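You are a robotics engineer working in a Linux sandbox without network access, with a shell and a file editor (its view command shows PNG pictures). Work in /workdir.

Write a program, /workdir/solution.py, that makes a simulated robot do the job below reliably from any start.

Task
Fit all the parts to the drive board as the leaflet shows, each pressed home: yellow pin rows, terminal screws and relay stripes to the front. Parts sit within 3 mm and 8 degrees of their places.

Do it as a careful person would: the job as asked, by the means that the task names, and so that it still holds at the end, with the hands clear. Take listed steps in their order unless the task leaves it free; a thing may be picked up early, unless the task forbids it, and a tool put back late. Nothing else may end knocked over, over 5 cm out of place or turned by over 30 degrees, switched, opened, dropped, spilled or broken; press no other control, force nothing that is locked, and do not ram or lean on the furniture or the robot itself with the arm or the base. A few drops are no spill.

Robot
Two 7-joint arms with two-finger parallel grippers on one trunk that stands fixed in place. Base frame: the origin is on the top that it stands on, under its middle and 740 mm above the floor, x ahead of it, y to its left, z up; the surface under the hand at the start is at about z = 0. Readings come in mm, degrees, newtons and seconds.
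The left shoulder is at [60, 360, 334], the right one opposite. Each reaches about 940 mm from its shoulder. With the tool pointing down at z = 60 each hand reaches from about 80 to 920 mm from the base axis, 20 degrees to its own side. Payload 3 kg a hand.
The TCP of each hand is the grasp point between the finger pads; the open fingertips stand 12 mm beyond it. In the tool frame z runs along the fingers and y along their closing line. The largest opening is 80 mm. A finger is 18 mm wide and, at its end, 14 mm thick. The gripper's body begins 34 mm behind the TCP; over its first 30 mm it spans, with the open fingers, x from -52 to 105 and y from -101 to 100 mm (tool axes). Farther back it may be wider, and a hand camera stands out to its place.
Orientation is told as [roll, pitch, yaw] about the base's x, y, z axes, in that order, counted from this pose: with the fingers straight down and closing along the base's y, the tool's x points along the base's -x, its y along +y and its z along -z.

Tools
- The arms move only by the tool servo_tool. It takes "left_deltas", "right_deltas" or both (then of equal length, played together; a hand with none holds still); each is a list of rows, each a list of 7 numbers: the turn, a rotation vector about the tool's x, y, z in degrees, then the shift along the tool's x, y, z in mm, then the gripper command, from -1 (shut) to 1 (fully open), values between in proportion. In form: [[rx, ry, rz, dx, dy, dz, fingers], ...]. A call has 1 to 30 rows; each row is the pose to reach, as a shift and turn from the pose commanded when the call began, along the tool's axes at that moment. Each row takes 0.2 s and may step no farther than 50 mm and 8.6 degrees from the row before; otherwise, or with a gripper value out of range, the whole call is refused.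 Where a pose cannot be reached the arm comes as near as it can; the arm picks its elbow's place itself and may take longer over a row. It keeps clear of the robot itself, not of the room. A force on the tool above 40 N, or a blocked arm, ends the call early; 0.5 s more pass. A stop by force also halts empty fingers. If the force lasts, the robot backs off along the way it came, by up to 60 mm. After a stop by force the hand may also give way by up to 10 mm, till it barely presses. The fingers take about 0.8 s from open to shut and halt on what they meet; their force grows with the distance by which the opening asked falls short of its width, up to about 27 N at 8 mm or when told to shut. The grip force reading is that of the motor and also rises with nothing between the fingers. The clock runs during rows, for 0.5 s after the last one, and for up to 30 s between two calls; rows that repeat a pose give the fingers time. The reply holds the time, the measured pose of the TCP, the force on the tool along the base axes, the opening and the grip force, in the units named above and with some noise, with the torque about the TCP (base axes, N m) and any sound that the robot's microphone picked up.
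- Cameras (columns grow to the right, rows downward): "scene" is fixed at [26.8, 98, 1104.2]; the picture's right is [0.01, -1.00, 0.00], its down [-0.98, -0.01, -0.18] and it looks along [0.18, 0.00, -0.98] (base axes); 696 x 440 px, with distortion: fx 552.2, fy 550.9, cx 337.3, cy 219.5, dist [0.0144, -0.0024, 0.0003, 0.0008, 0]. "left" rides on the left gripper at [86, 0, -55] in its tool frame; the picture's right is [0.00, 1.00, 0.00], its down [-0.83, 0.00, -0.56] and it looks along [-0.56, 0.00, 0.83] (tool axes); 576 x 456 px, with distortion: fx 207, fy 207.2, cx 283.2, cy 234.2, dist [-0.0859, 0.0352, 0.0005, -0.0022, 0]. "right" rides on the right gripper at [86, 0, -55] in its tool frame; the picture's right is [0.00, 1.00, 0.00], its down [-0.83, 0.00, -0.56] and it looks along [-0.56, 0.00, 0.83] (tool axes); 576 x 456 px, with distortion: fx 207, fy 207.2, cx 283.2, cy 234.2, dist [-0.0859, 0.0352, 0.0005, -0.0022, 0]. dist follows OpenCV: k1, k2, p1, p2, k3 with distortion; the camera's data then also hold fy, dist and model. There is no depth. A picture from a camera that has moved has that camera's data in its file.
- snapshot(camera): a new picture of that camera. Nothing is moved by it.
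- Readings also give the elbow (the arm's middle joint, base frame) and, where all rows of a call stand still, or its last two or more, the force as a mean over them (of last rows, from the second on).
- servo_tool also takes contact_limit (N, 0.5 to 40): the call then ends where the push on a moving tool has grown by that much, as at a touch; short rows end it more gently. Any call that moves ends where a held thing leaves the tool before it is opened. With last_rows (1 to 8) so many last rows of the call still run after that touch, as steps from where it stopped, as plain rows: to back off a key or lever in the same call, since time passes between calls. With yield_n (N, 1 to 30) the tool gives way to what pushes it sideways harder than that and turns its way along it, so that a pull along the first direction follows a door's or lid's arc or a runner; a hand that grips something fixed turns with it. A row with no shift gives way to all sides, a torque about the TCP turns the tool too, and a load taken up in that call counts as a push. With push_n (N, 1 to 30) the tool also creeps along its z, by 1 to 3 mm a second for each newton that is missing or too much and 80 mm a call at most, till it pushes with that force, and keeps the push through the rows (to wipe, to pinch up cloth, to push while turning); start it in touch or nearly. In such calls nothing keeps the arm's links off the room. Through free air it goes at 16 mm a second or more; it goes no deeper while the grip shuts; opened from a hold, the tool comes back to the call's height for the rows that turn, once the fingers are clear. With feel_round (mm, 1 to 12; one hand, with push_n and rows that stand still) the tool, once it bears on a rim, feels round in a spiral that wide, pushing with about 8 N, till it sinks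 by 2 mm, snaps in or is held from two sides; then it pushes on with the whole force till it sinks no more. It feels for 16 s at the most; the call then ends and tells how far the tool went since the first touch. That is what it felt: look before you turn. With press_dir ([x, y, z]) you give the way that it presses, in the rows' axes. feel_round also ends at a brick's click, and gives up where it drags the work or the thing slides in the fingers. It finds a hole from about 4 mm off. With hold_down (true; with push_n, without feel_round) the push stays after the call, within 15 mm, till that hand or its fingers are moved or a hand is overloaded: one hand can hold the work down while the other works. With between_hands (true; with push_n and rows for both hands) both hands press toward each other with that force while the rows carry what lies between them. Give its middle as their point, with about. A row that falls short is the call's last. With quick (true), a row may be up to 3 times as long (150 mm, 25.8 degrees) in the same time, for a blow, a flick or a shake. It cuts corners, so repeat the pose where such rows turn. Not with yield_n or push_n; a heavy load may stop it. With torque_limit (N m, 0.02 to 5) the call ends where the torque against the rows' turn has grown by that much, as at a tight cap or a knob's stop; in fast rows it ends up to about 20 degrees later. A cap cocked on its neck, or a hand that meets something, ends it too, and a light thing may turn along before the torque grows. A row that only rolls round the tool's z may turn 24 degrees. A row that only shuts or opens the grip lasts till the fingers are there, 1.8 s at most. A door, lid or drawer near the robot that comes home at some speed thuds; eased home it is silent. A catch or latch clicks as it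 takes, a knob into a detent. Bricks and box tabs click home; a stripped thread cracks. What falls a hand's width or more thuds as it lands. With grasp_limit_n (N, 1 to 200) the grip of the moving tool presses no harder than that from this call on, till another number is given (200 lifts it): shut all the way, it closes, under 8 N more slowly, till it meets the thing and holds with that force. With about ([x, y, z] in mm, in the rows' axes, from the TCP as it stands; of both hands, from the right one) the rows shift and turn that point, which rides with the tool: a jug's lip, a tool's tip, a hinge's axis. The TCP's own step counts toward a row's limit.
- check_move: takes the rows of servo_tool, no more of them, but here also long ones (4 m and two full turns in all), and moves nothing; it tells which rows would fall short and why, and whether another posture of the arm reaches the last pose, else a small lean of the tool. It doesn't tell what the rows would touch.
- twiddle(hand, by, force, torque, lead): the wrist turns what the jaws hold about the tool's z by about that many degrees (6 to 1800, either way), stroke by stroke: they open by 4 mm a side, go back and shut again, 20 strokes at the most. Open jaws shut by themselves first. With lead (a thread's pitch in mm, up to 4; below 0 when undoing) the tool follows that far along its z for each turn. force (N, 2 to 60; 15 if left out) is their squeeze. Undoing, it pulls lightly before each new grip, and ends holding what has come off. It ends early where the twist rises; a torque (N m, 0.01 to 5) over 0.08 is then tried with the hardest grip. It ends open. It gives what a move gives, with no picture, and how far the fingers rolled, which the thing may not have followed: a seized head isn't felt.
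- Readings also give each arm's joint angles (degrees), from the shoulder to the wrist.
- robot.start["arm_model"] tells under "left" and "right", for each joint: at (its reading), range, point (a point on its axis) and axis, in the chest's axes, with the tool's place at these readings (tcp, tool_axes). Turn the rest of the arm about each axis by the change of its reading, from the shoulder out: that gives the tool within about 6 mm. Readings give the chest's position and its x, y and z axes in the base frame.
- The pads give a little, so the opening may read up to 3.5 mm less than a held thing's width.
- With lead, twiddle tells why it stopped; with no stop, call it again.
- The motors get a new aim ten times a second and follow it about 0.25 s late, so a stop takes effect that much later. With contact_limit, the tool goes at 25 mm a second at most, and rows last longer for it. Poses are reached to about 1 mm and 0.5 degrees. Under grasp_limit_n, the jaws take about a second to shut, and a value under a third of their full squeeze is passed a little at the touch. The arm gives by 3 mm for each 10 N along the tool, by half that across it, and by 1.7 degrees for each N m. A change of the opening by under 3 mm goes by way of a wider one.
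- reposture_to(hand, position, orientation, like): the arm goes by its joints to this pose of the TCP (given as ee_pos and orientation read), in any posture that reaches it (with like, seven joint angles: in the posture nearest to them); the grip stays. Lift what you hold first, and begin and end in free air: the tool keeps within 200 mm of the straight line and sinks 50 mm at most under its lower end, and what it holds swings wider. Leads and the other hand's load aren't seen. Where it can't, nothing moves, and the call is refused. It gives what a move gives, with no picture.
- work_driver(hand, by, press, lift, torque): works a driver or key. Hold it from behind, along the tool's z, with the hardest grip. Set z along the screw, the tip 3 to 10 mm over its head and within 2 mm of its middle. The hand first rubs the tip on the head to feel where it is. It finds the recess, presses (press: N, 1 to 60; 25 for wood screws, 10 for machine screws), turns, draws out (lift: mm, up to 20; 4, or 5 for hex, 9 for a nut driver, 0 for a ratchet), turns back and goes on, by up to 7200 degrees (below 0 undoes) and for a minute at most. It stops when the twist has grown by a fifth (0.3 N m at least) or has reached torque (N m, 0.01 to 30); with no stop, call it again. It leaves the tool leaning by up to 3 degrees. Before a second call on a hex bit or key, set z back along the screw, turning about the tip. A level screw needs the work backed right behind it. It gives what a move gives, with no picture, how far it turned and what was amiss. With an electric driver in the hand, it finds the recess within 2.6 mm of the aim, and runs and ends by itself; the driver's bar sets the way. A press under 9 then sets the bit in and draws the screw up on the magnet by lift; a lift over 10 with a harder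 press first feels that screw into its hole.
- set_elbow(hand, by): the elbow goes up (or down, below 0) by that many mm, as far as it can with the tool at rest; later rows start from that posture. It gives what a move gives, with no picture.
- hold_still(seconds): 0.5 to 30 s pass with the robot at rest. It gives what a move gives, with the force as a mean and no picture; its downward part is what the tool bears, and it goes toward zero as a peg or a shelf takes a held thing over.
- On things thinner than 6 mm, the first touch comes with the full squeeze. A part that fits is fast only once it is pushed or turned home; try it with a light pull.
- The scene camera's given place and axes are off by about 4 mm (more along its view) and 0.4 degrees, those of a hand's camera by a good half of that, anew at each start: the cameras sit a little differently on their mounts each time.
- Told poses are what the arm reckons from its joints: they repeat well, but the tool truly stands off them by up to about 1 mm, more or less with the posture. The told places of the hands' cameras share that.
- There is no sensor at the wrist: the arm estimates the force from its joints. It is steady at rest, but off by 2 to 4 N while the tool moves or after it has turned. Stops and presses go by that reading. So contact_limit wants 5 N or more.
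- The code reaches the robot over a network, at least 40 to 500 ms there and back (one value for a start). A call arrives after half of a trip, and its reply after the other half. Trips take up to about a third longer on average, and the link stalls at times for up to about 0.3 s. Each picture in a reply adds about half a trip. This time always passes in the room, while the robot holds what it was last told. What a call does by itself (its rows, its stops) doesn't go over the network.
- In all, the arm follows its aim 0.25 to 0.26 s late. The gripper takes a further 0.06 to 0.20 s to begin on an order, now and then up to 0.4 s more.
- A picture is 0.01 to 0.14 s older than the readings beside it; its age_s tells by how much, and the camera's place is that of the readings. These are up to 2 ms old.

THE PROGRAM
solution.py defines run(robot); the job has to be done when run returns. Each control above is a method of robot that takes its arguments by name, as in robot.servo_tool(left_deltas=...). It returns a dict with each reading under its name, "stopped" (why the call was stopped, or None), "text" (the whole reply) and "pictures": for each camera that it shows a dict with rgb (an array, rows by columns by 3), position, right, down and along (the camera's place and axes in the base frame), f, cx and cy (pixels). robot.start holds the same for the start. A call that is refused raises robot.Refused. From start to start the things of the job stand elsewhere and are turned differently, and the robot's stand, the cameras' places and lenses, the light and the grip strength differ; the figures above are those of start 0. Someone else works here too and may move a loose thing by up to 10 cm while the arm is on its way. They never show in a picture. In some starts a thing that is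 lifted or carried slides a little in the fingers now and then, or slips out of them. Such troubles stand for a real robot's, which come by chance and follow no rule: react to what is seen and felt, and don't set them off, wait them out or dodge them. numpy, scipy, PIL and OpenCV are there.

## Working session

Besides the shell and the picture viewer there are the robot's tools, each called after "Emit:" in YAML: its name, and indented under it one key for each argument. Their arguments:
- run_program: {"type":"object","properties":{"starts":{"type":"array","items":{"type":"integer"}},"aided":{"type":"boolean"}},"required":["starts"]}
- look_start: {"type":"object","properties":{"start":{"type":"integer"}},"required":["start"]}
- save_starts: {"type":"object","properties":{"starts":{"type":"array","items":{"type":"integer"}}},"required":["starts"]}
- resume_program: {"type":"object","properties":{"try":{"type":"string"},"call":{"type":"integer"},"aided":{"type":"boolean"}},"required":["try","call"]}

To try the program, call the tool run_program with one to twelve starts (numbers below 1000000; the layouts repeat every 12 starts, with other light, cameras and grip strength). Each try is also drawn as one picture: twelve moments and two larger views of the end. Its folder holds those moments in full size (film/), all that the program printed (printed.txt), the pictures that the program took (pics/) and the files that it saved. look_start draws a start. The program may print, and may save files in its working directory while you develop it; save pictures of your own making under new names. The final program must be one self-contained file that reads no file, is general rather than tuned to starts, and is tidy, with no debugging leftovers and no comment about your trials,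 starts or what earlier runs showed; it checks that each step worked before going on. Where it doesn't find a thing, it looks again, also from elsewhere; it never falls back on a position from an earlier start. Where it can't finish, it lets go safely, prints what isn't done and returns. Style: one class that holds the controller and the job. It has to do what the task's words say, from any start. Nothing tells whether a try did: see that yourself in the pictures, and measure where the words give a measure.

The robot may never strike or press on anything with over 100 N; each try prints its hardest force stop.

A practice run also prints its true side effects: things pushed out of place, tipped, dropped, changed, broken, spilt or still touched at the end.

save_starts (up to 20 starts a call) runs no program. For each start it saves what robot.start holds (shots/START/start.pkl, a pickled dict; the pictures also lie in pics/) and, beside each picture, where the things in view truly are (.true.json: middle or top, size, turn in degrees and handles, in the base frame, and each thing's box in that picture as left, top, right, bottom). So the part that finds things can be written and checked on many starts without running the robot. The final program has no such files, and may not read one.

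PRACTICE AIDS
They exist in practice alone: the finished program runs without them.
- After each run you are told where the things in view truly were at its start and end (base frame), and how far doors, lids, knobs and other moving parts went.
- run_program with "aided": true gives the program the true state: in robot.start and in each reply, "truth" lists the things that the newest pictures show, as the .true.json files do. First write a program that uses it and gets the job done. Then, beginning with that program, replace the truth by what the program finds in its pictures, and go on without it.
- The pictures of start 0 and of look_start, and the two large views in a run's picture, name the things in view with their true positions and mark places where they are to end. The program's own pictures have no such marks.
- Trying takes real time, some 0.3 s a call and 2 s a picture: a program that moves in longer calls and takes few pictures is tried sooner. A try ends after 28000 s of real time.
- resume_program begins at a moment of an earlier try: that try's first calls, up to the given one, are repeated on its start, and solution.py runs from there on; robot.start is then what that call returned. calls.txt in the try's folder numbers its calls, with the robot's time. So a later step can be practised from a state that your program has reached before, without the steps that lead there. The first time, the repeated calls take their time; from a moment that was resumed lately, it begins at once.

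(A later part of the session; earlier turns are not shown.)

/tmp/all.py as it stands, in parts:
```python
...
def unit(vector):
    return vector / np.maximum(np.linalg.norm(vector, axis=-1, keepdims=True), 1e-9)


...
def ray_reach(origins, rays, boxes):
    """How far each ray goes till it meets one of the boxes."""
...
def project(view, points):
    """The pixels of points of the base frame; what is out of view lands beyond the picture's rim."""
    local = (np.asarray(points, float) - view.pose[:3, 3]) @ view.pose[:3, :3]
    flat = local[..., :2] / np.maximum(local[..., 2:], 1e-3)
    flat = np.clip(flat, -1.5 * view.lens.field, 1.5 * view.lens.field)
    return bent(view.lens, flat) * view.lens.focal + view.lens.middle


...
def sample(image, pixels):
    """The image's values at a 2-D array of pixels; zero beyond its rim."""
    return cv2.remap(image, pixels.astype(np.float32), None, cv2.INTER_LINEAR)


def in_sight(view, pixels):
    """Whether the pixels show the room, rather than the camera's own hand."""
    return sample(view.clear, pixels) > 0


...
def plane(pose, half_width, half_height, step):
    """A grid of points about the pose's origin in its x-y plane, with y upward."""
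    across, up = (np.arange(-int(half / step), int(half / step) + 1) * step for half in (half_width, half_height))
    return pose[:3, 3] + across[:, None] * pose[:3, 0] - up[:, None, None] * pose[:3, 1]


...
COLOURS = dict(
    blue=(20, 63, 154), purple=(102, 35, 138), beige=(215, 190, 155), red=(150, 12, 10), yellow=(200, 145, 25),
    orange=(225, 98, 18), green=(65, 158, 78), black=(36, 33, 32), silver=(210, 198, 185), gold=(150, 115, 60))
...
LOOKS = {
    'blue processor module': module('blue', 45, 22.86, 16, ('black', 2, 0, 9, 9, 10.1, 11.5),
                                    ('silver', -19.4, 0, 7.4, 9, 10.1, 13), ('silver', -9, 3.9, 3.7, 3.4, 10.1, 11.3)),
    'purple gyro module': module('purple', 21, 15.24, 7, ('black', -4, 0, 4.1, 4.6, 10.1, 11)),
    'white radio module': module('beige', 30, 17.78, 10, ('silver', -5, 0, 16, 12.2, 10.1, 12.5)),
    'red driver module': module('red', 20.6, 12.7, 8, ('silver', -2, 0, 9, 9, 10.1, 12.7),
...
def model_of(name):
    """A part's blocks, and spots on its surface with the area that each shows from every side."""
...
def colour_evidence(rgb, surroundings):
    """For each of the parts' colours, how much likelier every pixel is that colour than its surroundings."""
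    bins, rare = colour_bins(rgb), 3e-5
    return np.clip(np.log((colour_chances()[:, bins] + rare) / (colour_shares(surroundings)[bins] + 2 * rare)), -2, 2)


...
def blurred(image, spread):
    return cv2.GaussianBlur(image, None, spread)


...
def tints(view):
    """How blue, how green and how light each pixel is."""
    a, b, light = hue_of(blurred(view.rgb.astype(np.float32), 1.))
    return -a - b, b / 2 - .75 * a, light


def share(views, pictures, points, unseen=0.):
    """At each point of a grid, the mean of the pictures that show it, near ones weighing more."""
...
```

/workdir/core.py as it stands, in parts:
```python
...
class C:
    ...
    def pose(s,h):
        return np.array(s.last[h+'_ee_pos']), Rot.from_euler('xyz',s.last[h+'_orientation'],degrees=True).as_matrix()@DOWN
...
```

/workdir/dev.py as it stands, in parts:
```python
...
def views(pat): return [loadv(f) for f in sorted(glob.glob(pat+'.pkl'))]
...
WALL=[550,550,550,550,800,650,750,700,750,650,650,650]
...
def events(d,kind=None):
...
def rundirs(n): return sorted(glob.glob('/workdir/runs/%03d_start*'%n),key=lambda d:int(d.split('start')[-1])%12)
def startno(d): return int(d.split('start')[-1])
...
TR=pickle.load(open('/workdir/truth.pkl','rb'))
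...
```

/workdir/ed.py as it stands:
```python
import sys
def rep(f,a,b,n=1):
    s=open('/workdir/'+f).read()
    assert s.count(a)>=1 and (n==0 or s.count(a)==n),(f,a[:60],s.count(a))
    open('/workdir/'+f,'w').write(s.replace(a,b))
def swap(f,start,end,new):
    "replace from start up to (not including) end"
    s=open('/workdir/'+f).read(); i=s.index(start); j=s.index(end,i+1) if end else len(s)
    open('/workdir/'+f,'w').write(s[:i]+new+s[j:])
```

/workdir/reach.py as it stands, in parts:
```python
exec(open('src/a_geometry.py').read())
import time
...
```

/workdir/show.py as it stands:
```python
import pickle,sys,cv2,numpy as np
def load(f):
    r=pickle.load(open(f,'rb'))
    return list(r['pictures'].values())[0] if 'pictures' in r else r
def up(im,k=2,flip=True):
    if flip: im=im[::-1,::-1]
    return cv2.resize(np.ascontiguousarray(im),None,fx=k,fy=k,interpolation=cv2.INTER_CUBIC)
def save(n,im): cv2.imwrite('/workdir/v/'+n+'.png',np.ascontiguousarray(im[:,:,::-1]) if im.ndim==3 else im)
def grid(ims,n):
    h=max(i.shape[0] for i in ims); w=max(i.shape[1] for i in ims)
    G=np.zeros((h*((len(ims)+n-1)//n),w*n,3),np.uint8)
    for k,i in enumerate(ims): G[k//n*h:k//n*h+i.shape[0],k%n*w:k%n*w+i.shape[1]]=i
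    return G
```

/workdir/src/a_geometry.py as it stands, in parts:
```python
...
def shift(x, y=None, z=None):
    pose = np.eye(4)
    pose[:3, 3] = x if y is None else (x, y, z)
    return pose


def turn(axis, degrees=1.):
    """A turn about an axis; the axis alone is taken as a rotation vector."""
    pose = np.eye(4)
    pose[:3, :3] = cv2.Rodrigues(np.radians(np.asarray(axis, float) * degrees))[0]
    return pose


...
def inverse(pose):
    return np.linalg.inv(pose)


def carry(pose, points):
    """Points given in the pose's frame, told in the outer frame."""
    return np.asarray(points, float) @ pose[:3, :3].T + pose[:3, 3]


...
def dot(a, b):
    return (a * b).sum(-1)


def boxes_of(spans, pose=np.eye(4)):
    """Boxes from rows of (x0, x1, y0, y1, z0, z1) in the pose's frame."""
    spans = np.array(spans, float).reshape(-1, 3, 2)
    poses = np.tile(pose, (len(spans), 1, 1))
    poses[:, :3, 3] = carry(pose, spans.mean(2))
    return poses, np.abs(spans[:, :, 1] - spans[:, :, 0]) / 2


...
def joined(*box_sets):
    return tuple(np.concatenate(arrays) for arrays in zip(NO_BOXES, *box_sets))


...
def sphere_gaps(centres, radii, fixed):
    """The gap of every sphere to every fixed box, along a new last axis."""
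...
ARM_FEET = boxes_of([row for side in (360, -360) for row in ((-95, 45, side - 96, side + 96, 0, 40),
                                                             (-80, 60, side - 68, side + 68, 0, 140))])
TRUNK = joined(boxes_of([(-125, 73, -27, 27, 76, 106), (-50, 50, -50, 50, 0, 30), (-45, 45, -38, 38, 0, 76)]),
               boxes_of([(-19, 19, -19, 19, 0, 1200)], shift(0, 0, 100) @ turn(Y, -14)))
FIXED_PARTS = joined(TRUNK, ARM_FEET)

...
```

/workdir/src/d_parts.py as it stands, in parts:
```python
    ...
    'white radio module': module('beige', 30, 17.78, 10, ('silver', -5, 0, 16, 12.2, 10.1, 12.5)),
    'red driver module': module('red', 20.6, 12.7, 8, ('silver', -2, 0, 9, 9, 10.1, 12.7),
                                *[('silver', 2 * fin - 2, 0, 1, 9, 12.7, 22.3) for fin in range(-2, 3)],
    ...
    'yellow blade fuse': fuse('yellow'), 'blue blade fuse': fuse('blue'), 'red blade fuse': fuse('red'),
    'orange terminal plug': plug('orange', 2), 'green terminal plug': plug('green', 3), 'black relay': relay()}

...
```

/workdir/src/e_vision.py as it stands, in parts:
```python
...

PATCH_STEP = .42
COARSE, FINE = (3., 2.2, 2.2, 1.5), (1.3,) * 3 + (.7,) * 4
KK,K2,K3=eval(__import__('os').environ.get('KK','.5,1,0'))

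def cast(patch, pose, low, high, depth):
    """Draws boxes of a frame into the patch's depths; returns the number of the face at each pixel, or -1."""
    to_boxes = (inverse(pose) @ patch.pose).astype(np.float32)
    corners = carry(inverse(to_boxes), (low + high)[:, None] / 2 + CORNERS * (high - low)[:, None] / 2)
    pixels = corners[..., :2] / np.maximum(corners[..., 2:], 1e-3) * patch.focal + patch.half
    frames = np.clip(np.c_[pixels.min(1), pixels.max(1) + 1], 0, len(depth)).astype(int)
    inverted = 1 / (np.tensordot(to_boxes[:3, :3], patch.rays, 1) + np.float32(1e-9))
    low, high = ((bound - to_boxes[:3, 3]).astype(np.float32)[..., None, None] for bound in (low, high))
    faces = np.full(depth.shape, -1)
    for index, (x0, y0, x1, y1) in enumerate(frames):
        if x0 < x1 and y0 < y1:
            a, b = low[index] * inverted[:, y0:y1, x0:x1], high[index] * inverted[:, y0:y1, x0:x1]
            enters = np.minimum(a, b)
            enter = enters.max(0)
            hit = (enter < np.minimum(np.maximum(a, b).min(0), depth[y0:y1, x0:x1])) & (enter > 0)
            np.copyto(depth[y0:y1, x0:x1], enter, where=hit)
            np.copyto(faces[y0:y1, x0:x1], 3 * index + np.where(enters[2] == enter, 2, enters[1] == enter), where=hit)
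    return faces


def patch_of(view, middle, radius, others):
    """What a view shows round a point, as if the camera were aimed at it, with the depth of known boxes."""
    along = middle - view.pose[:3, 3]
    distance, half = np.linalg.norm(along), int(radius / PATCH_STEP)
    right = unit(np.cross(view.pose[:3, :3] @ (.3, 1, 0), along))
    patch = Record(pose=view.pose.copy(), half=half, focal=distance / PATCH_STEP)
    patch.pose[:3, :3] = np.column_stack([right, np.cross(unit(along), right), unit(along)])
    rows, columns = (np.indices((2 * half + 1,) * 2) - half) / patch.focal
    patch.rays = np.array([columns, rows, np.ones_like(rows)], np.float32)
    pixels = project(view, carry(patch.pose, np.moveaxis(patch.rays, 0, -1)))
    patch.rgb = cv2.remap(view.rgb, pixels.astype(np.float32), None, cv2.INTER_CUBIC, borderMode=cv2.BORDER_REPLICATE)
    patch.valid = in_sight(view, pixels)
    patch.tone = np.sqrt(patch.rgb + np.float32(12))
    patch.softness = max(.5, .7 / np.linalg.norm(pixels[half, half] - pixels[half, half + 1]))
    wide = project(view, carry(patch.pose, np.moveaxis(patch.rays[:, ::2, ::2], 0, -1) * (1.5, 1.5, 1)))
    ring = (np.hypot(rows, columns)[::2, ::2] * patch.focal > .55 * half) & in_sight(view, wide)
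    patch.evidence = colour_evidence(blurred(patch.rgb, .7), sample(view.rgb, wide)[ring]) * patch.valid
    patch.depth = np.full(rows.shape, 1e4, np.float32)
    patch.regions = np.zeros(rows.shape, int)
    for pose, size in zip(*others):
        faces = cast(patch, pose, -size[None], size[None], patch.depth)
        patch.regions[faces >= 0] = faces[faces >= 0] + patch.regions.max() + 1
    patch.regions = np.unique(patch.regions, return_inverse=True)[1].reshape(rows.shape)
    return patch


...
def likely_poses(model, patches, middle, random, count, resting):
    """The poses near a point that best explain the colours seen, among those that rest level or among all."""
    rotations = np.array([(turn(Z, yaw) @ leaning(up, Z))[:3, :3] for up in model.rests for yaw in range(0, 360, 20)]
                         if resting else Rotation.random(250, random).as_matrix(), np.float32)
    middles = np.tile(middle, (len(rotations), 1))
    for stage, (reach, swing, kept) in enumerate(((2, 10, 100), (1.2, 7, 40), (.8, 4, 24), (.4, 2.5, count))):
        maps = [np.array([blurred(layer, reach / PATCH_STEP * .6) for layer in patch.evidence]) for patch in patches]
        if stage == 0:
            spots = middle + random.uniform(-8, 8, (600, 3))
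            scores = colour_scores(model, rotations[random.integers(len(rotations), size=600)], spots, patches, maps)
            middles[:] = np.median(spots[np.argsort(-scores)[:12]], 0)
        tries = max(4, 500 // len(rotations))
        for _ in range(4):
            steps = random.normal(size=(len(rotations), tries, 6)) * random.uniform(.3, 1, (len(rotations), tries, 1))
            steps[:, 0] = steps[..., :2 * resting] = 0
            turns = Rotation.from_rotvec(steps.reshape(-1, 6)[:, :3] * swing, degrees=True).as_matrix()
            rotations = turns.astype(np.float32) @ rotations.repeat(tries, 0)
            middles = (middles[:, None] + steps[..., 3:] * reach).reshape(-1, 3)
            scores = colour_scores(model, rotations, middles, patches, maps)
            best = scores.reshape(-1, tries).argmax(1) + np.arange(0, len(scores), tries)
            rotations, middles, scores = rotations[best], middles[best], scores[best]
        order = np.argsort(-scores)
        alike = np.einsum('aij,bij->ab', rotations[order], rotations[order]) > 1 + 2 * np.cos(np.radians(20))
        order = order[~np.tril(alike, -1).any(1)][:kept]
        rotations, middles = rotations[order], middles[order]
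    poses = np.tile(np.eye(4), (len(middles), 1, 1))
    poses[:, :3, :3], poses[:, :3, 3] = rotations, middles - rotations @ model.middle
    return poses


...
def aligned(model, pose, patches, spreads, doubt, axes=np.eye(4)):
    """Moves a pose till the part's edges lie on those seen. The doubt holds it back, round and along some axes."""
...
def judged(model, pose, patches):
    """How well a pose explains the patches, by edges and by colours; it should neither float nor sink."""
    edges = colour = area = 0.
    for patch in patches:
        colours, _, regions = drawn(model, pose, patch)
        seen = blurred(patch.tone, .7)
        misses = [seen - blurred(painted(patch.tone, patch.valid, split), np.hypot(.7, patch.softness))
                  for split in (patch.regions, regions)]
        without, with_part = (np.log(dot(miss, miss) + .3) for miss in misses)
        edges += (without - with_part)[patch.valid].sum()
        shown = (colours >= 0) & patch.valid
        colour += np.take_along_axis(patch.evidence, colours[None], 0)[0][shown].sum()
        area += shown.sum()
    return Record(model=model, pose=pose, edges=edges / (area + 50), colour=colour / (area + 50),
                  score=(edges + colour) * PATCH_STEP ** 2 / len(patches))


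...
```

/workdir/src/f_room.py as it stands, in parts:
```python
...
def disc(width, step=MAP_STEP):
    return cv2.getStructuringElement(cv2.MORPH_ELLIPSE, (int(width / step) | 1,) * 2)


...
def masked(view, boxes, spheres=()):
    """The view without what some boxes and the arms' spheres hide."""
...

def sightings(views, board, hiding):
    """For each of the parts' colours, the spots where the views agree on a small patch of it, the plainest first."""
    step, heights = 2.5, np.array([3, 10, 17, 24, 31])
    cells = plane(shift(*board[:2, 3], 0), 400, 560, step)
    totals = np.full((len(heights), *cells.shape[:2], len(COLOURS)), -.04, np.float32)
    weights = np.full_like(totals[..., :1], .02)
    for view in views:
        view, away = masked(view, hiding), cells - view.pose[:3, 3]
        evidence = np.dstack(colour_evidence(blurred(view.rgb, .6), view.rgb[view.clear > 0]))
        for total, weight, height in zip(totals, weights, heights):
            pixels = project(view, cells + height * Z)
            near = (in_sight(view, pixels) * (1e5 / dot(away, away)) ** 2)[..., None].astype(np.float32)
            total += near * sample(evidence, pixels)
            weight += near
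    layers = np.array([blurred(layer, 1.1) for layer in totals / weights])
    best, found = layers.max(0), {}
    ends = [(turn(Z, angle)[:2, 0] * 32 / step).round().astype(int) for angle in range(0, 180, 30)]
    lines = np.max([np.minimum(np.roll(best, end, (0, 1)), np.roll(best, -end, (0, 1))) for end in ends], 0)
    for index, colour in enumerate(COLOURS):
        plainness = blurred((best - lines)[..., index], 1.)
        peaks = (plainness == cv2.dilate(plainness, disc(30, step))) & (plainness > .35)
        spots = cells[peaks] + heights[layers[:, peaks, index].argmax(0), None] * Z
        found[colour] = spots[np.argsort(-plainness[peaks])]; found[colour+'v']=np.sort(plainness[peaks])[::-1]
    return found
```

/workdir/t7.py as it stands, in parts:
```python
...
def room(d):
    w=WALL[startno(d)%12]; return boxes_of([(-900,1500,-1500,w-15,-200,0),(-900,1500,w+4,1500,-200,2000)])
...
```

View /workdir/v/a.png

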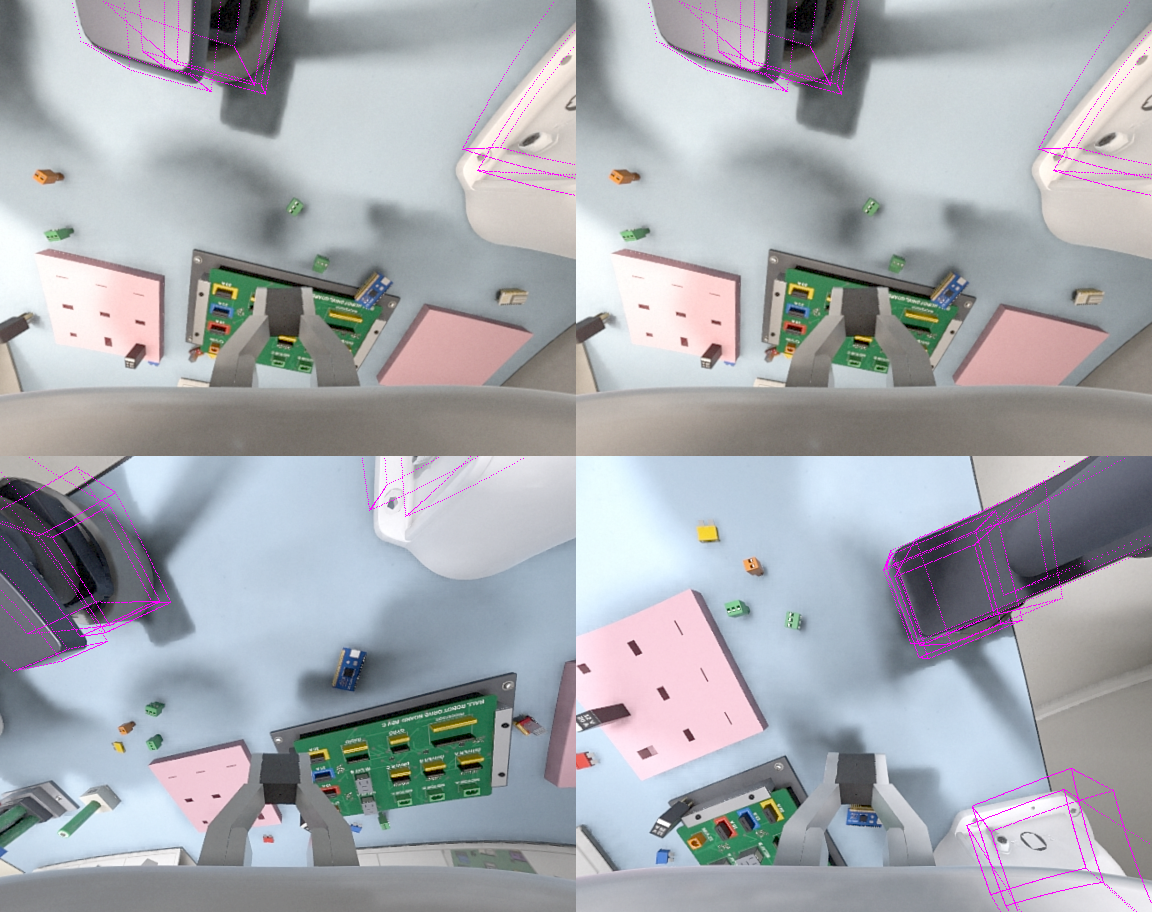

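```bash
cd /workdir && cat > a.py <<'EOF'
from ed import *
rep('src/a_geometry.py',"FIXED_PARTS = joined(TRUNK, ARM_FEET)","""FIXED_PARTS = joined(TRUNK, ARM_FEET, *[boxes_of([(0, 70, -96, 96, 0, 16), (0, 102, -72, 72, 0, 20),
                                                  (0, 126, -40, 40, 0, 100)], shift(0, side, 0)) for side in (360, -360)])""")
swap('src/f_room.py','def sightings(',None,'''def sightings(views, board, hiding):
    """For each kind of part, the spots where the views agree on a small patch of its colours, and how plainly."""
    step, heights = 2.5, np.array([3, 10, 17, 24, 31])
    cells = plane(shift(board[0, 3] + 20, board[1, 3] - 60, 0), 320, 500, step)
    totals = np.full((len(heights), *cells.shape[:2], len(COLOURS)), -.04, np.float32)
    weights = np.full_like(totals[..., :1], .02)
    for view in views:
        view, away = masked(view, hiding), cells - view.pose[:3, 3]
        evidence = np.dstack(colour_evidence(blurred(view.rgb, .6), view.rgb[view.clear > 0]))
        for total, weight, height in zip(totals, weights, heights):
            pixels = project(view, cells + height * Z)
            near = (in_sight(view, pixels) * (1e5 / dot(away, away)) ** 2)[..., None].astype(np.float32)
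            total += near * sample(evidence, pixels)
            weight += near
    layers = np.array([blurred(layer, 1.1) for layer in totals / weights])
    best, found = layers.max(0), {}
    ends = [(turn(Z, angle)[:2, 0] * 32 / step).round().astype(int) for angle in range(0, 180, 30)]
    lines = np.max([np.minimum(np.roll(best, end, (0, 1)), np.roll(best, -end, (0, 1))) for end in ends], 0)
    for name in LOOKS:
        first, second = model_of(name).colours[:2]
        plainness = np.minimum((best - lines)[..., first], 1 + cv2.dilate((best - lines)[..., second], disc(22, step)))
        plainness = blurred(plainness, model_of(name).radius / 4 / step)
        peaks = (plainness == cv2.dilate(plainness, disc(30, step))) & (plainness > .6)
        found[name] = cells[peaks] + heights[layers[:, peaks, first].argmax(0), None] * Z, plainness[peaks]
    return found
''')
EOF
python3 a.py
cat > t6.py <<'EOF'
from dev import *
from multiprocessing import Pool
def job(d):
    e=events(d,'survey')[0]; L=startno(d)%12; t=time.time()
    S=sightings(e.near,e.board,joined(FIXED_PARTS,e.clutter)); out=[]
    for c in LOOKS:
        P,v=S[c]; o=np.argsort(-v); P,v=P[o],v[o]
        T=[t for t in TR[L] if t['name']==c]
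        D=np.array([np.hypot(*(P[:,:2]-t['centre'][:2]).T) for t in T]).reshape(len(T),-1)
        A=np.array([np.hypot(*(P[:,:2]-t['centre'][:2]).T) for t in TR[L] if t['name'] in LOOKS])
        onb=(np.abs(carry(inverse(e.board),P)[:,:2])<(112,75)).all(1)
        false=(A.min(0)>20)
        out.append('%s %s/%s/b%.1f'%(c[:3],','.join('%.1f'%v[x<15].max(initial=-9) for x in D),','.join('%.1f'%x for x in v[false&~onb][:2]),v[false&onb].max(initial=0)))
    print(L,' '.join(out),[(t['name'][:6],t['centre'],g.round()) for t in TR[L] for g in [sphere_gaps(np.array(t['centre']),0,FIXED_PARTS).min()] if g<35]); return S
if __name__=='__main__': pickle.dump(Pool(2).map(job,rundirs(15)),open('sight.pkl','wb'))
EOF
python3 t6.py
```

```text
0 blu 2.1//b0.9 pur 2.2//b0.8 whi 2.1/1.3,1.3/b1.1 red 1.1,1.2,1.8/1.2,1.0/b1.8 yel 1.9//b2.5 blu 3.2//b1.6 red 1.5/1.4,1.3/b2.1 ora 3.0//b2.5 gre 3.2,3.3,3.0//b2.4 bla 1.7,1.8/2.3,2.3/b1.2 []
1 blu 2.1//b1.0 pur 2.2//b0.9 whi 2.9/1.7,1.2/b1.0 red 1.0,2.3,1.8/1.0,1.0/b1.6 yel 2.7/1.4/b2.7 blu 3.0//b1.7 red 3.3/1.2,1.1/b2.1 ora 2.5/1.1/b2.5 gre 3.1,3.2,2.9//b2.4 bla 1.0,1.7/2.6,2.4/b1.4 []
6 blu 1.9//b0.9 pur 2.5//b0.8 whi 2.6/1.3,1.2/b1.1 red 1.6,1.6,1.6/1.1,1.1/b1.7 yel 2.4//b2.4 blu 3.2//b1.7 red 2.6/1.6,1.3/b2.1 ora 2.8//b2.6 gre 2.6,3.1,3.3//b2.3 bla 1.5,2.3/1.5,1.4/b1.3 []
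7 blu 2.2/1.9/b1.0 pur 2.3//b0.9 whi 2.0/1.3,1.2/b1.0 red 1.5,2.0,1.7/1.0,1.0/b1.7 yel 3.2/1.3/b2.8 blu 2.2/2.3/b1.9 red 3.3/1.2,1.2/b2.1 ora 2.9/0.8/b3.0 gre 3.1,3.2,2.8/0.7/b2.3 bla 1.6,1.9/2.3,1.9/b1.2 []
8 blu 1.9//b1.0 pur 2.0//b0.8 whi 2.0/1.3,1.2/b1.2 red 2.0,1.4,1.6/0.9,0.8/b1.9 yel 3.1//b2.6 blu 2.6//b2.0 red 3.0/0.9,0.9/b2.2 ora 2.7//b2.9 gre 3.1,3.0,3.3//b2.3 bla 1.5,3.0/1.8,1.7/b1.5 []
9 blu 1.9//b0.9 pur 2.1//b0.9 whi 2.1/1.4,1.3/b1.0 red 1.2,1.4,1.4/1.2,1.0/b1.8 yel 3.2//b2.8 blu 2.9//b1.9 red 3.0/1.5,1.2/b2.1 ora 2.9//b3.0 gre 3.2,2.9,3.1//b2.3 bla 2.0,2.1/1.7,1.7/b1.3 []
2 blu 2.3//b1.1 pur 2.0//b0.9 whi 2.8/1.9,1.2/b1.0 red 1.8,1.5,1.4/0.9,0.9/b1.8 yel 2.9//b2.9 blu 3.2//b1.9 red 2.8/1.1,1.0/b2.1 ora 2.5//b2.8 gre 3.0,3.2,3.0//b2.6 bla 2.2,2.2/3.1,2.6/b1.2 []
3 blu 2.4//b1.0 pur 2.3//b1.0 whi 2.0/1.1,1.1/b1.0 red 1.4,1.6,1.5/0.7,0.7/b1.9 yel 3.2//b2.5 blu 3.1//b1.7 red 3.1/0.7,0.7/b2.2 ora 3.0//b2.6 gre 3.1,3.1,2.8/1.4/b2.3 bla 2.7,2.3/2.8,2.4/b1.7 []
4 blu 1.9//b0.9 pur 2.2//b0.9 whi 2.0/1.3,1.3/b1.1 red 1.3,1.5,1.9/1.1,1.0/b1.8 yel 2.8//b2.6 blu 1.8//b1.8 red 2.8/1.3,1.1/b2.1 ora 2.8//b2.9 gre 3.1,2.8,3.3//b2.4 bla 2.0,2.5/1.8,1.7/b1.1 []
5 blu 2.1//b1.0 pur 3.5//b0.9 whi 2.5/1.3,1.2/b0.9 red 2.2,1.5,1.1/0.8,0.7/b1.8 yel 2.9//b2.5 blu 3.1//b1.8 red 2.7/0.9,0.8/b2.1 ora 2.5//b2.7 gre 3.2,3.1,3.3//b2.2 bla 0.8,2.5/2.7,2.6/b1.2 []
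10 blu 1.8//b0.9 pur 2.2//b0.9 whi 2.6/1.4,1.2/b1.0 red 1.9,1.4,1.7/1.0,0.8/b1.7 yel 2.8//b2.4 blu 3.4//b1.8 red 3.1/1.1,0.9/b2.0 ora 3.1//b2.8 gre 3.0,2.7,2.7/0.6/b2.7 bla 1.7,2.4/2.5,2.1/b1.2 []
11 blu 1.8//b0.9 pur 3.4//b0.9 whi 2.2/1.1,1.1/b1.1 red 1.5,1.4,1.7/0.8,0.7/b1.7 yel 3.1//b2.4 blu 1.9//b1.8 red 1.6/0.9,0.8/b2.2 ora 2.8//b2.7 gre 2.7,3.0,3.0//b2.4 bla 2.3,1.9/2.4,2.2/b1.2 []
```

```bash
cd /workdir && cat > a.py <<'EOF'
from ed import *
f='src/e_vision.py'
swap(f,'PATCH_STEP = .42','def cast','''COARSE, FINE = (3., 2.2, 2.2, 1.5), (1.3,) * 3 + (.7,) * 4  # the blur, in pixels, of each round of aligning


''')
rep(f,"KK * K2","SS"); rep(f,"SS",".5"); rep(f,"KK",".5"); rep(f,"K3","0")
rep(f,"def patch_of(view, middle, radius, others):","def patch_of(view, middle, radius, others, step=.42):")
rep(f,"int(radius / PATCH_STEP)","int(radius / step)")
rep(f,"half=half, focal=distance / PATCH_STEP)","half=half, step=step, focal=distance / step)")
rep(f,"reach / PATCH_STEP","reach / patch.step")
rep(f,"* PATCH_STEP ** 2","* patches[0].step ** 2")
EOF
python3 a.py; grep -n PATCH_STEP src/*.py
cat > t10.py <<'EOF'
from t7 import *
SS=dict(zip(rundirs(15),pickle.load(open('sight.pkl','rb'))))
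def best_views(views,point,hiding,count=4):
    eyes=np.array([v.pose[:3,3] for v in views]); d=np.linalg.norm(eyes-point,axis=1)
    clear=[in_sight(v,project(v,plane(shift(point),12,12,12))).all() for v in views]&(ray_reach(eyes,unit(point-eyes),hiding)>d-12)
    return [views[k] for k in np.argsort(d) if clear[k]][:count]
def glimpsed(model,views,middle,others,random):
    patches=[patch_of(v,middle,model.radius+12,others,.9) for v in views]
    return max((judged(model,aligned(model,p,patches,(1.5,1.5,1,.7),(.01 if r else 10,)*2+(30,10,10,10)),patches) for n,r in ((2,True),(1,False)) for p in likely_poses(model,patches,middle,random,n,r)),key=lambda f:f.score)
def job(d):
    e=events(d,'survey')[0]; L=startno(d)%12; S=SS[d]; R=np.random.default_rng(0); out=[]
    for n in LOOKS:
        P,v=S[n]; k=~(np.abs(carry(inverse(e.board),P)[:,:2])<(108,71)).all(1); P,v=P[k],v[k]; m=model_of(n)
        for i in np.argsort(-v)[:{'black relay':16,'red driver module':7,'green terminal plug':4}.get(n,3)]:
            t0=time.time(); B=joined(room(d),e.supports,FIXED_PARTS); V=best_views(e.near,P[i],joined(B,e.clutter))
            if not V: continue
            f=glimpsed(m,V,P[i],near(B,P[i],60),R); c=carry(f.pose,m.middle)
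            t=min(TR[L],key=lambda t:np.linalg.norm(c-t['centre'])); dd=np.linalg.norm(c-t['centre'])
            out.append((L,n,v[i],t['name'] if dd<18 else '',dd,f.score/m.shown.sum(1).mean(),f.edges,f.colour,time.time()-t0,c))
    return out
if __name__=='__main__':
    O=sum(Pool(2).map(job,rundirs(15)),[]); pickle.dump(O,open('glimpse.pkl','wb'))
    for n in LOOKS:
        T=sorted([o for o in O if o[1]==n==o[3]],key=lambda o:o[5]); F=sorted([o for o in O if o[1]==n!=o[3]],key=lambda o:-o[5])
        print(n,len(T),'t%.2f'%np.mean([o[8] for o in T]),'err',np.sort([o[4] for o in T])[-3:],'med %.1f'%np.median([o[5] for o in T]))
        print('   T',' '.join('L%d %.1f(%.1f,%.1f)'%(o[0],*o[5:8]) for o in T[:5])); print('   F',' '.join('L%d %.1f(%.1f,%.1f)%s'%(o[0],*o[5:8],o[3][:7]) for o in F[:6]))
EOF
time python3 t10.py
```

```text
blue processor module 13 t0.73 err [ 1.9  11.71 13.66] med 4.0
   T L3 0.9(1.1,0.6) L7 1.7(1.2,0.2) L8 3.3(1.5,0.7) L10 3.6(1.5,0.8) L7 4.0(2.1,0.8)
   F L9 0.9(2.6,0.3)blue bl L8 0.9(3.2,-0.7)purple  L0 0.8(2.0,-0.1)blue bl L1 0.8(1.9,-0.0)blue bl L10 0.7(1.7,0.3)blue bl L4 0.7(2.2,-0.2)blue bl
purple gyro module 12 t0.73 err [ 7.95  8.79 10.41] med 4.5
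   T L1 2.8(1.0,0.9) L0 3.1(1.6,0.7) L10 3.2(1.4,0.7) L2 3.6(1.8,0.7) L9 3.9(1.6,0.9)
   F L7 3.2(7.0,-0.6)red bla L3 3.1(3.4,-0.3)orange  L10 2.7(2.2,0.2)red dri L4 2.6(2.3,0.0)red dri L11 2.2(2.5,0.0)red dri L2 1.8(2.3,0.0)red dri
white radio module 12 t0.78 err [1.53 2.72 5.75] med 4.8
   T L7 2.9(1.5,0.9) L11 4.2(1.4,1.5) L0 4.4(1.5,1.7) L8 4.6(1.7,1.7) L2 4.6(1.7,1.6)
   F L3 1.8(3.0,-0.2)orange  L10 1.8(3.0,0.5)yellow  L4 1.8(2.1,0.3)red dri L5 1.6(1.6,-0.0)red dri L8 1.6(2.2,0.4)red dri L1 1.6(1.1,0.5)red dri
red driver module 36 t1.07 err [5.36 6.76 7.92] med 3.4
   T L9 1.2(1.1,0.0) L1 1.6(1.1,0.2) L6 1.8(1.2,0.3) L8 1.9(1.4,0.4) L2 2.0(1.5,0.1)
   F L8 5.3(3.1,0.8)black r L7 5.0(4.4,0.5)red bla L1 4.9(3.6,0.4)black r L8 4.8(4.3,0.7)red bla L3 4.8(2.9,0.6)black r L5 4.6(3.3,0.5)black r
yellow blade fuse 12 t0.62 err [1.25 1.36 2.09] med 7.6
   T L0 6.0(3.4,0.9) L2 6.6(3.3,1.4) L7 7.0(3.6,1.5) L6 7.0(4.0,1.5) L9 7.3(3.7,1.5)
   F L10 3.8(2.4,1.0)red dri L4 3.3(4.3,-0.0)orange  L11 3.1(2.3,0.6)red dri L6 3.1(2.8,0.3)red dri L4 3.0(2.6,0.4)red dri L8 2.8(2.4,0.5)red dri
blue blade fuse 12 t0.57 err [1.48 1.5  7.25] med 6.4
   T L7 3.6(2.1,0.6) L8 4.6(2.3,0.9) L9 5.6(3.2,0.8) L2 5.6(2.8,1.5) L3 5.8(3.1,1.1)
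   F L5 4.6(2.2,0.9)blue pr L5 4.3(1.9,1.0)blue pr L1 4.0(2.0,0.7)blue pr L8 3.9(2.8,0.0)purple  L2 3.8(1.7,0.9)blue pr L1 3.7(1.6,0.9)blue pr
red blade fuse 12 t0.53 err [1.25 1.44 1.84] med 8.7
   T L4 5.4(4.4,0.9) L3 7.2(4.4,1.1) L9 7.6(4.0,1.4) L11 8.0(4.6,0.9) L6 8.0(5.4,1.2)
   F L0 4.3(4.0,0.3)black r L4 3.6(3.1,0.4)red dri L5 3.5(2.2,0.2)red dri L4 3.4(2.4,0.2)red dri L7 3.3(3.3,0.2)red dri L2 3.2(2.5,0.3)red dri
orange terminal plug 12 t0.86 err [2.32 2.39 2.52] med 5.0
   T L9 3.7(3.6,0.8) L10 3.8(3.1,1.1) L11 4.3(4.1,1.0) L8 4.6(4.5,1.0) L0 4.6(3.9,1.3)
   F L10 3.8(3.4,0.2)yellow  L3 3.0(4.2,0.1)yellow  L10 2.9(2.5,0.2)red dri L8 2.9(2.5,0.0)red dri L4 2.8(2.7,-0.1)red dri L4 2.6(3.4,-0.2)yellow 
green terminal plug 36 t0.78 err [2.75 3.75 5.18] med 4.0
   T L11 2.0(1.6,0.9) L10 2.3(2.0,0.9) L6 2.4(2.0,0.8) L3 2.6(1.7,1.0) L5 2.9(2.4,1.1)
   F L11 1.3(1.9,-0.6)purple  L4 1.2(2.1,-0.6)purple  L6 0.8(1.9,-0.8)purple  L9 0.6(1.5,-0.7)purple  L2 0.6(2.2,-0.8)red dri L1 0.5(1.9,-0.8)purple 
black relay 22 t0.76 err [9.08 9.23 9.69] med 3.5
   T L11 1.6(1.5,0.6) L3 2.0(1.1,1.0) L8 2.0(1.8,1.0) L7 2.4(2.7,0.3) L7 2.6(3.4,-0.4)
   F L1 4.0(2.4,1.3) L10 2.0(1.6,1.2)white r L5 1.9(1.7,1.1)white r L11 1.9(1.1,1.4)white r L3 1.8(1.0,1.2)white r L4 1.7(2.6,0.5)red dri
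real	3m30.760s
user	5m26.677s
sys	1m5.699s
```

```bash
cd /workdir && cat > a.py <<'EOF'
from dev import *
from multiprocessing import Pool
def job(d):
    e=events(d,'survey')[0]; L=startno(d)%12; g=e.walls[0][2,1,3]-e.walls[1][2,1]-18; o=[]
    for V in (e.high[:4],e.high,e.high+e.near):
        cells = plane(shift(350, g+4, 0), 200, 14, .5)
        b = np.median(share(V, [tints(v)[0] for v in V], cells), 1); b=ndimage.gaussian_filter1d(b, 3, order=1)
        o.append((cells[np.argmax(b), 0, 1]+15-WALL[L],round(b.max(),4)))
    print(L,g+18-WALL[L],o,[(t['centre'],t['yaw']) for t in TR[L] if t['name']=='module pad'],WALL[L])
Pool(2).map(job,rundirs(15))
EOF
python3 a.py; grep -n "step\|slide" e4.py e5.py | head -30
```

```text
2 -4.0 [(-1.5, 0.0076), (-2.5, 0.0077), (-2.5, 0.0094)] [([320.0, 402.0, 7.0], -90.0)] 550
3 -4.0 [(-1.5, 0.0072), (-1.5, 0.0077), (-2.0, 0.0089)] [([421.0, 415.0, 7.0], -82.0)] 550
4 -2.0 [(-1.5, 0.006), (-2.0, 0.0062), (-1.0, 0.0094)] [([270.0, 652.0, 7.0], -90.0)] 800
5 -4.0 [(-2.0, 0.008), (-1.5, 0.0089), (-2.0, 0.0103)] [([320.0, 502.0, 7.0], -90.0)] 650
8 -4.0 [(-1.0, 0.0074), (-1.0, 0.008), (-1.5, 0.0099)] [([376.0, 621.0, 7.0], -92.0)] 750
9 0.0 [(-0.5, 0.0074), (-1.0, 0.0081), (-1.0, 0.0093)] [([320.0, 502.0, 7.0], -90.0)] 650
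0 -4.0 [(-1.5, 0.0063), (-0.5, 0.0073), (-1.0, 0.0096)] [([320.0, 402.0, 7.0], -90.0)] 550
1 -4.0 [(-1.5, 0.0075), (-2.0, 0.0084), (-1.5, 0.011)] [([283.0, 386.0, 7.0], -95.0)] 550
6 -4.0 [(-2.5, 0.0074), (-3.0, 0.0085), (-2.5, 0.0111)] [([320.0, 602.0, 7.0], -90.0)] 750
7 -2.0 [(-2.0, 0.0072), (-2.0, 0.0078), (-1.5, 0.0093)] [([275.0, 540.0, 7.0], -88.0)] 700
10 -4.0 [(-1.5, 0.0079), (-1.0, 0.0085), (-1.5, 0.0101)] [([303.0, 492.0, 7.0], -86.0)] 650
11 -4.0 [(-1.5, 0.0084), (-1.0, 0.0093), (-1.5, 0.0119)] [([320.0, 502.0, 7.0], -90.0)] 650
e4.py:26:            d=b.random.normal(size=3)*(8,2,.3)[k//5]; T0=shift(d)@T0; b.slide(h,T0,rest=k%2*3); E=b.tool(h)@inverse(T0); log('ERR',d,b.tool(h)[:3,3]-T0[:3,3],rotation_vector(E))
e4.py:27:        b.slide(h,shift(0,0,35)@P@g,rest=4); b.slide(h,P@g,step=10); snap(b,h,f'j{n}_open')
e4.py:28:        b.opening[h]=0; b.slide(h,P@g,rest=5); snap(b,h,f'j{n}_shut')
e4.py:29:        b.slide(h,shift(0,0,80)@P@g); snap(b,h,f'j{n}_up')
e4.py:30:        assert b.travel(h,q2,room); b.slide(h,shift(0,0,2)@G@g,step=10); r=snap(b,h,f'j{n}_over'); log([u for u in r['truth'] if u['name']==t['name']])
e4.py:35:                r=b.slide(h,now,now,now,shift(0,0,3)@T,shift(0,0,3)@T,shift(0,0,-3)@T,step=2,rest=3)
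e4.py:41:            r=b.slide(h,shift(0,0,-1)@b.aim[h],rest=1); log('PUSH',(inverse(G)@b.tool(h)@inverse(g))[:3,3],r[h+'_force'],r[h+'_grip_width'],[l for l in r['text'].split('\n') if 'sound' in l or 'click' in l])
e4.py:44:        b.aim[h]=b.aim[h]; b.slide(h,b.tool(h)); b.opening[h]=w+8; b.slide(h,b.aim[h],rest=3); b.slide(h,shift(0,0,50)@b.tool(h))
e5.py:10:    for h in HANDS: b.travel(h,PARK,room); b.opening[h]=0; b.slide(h,b.aim[h])
```

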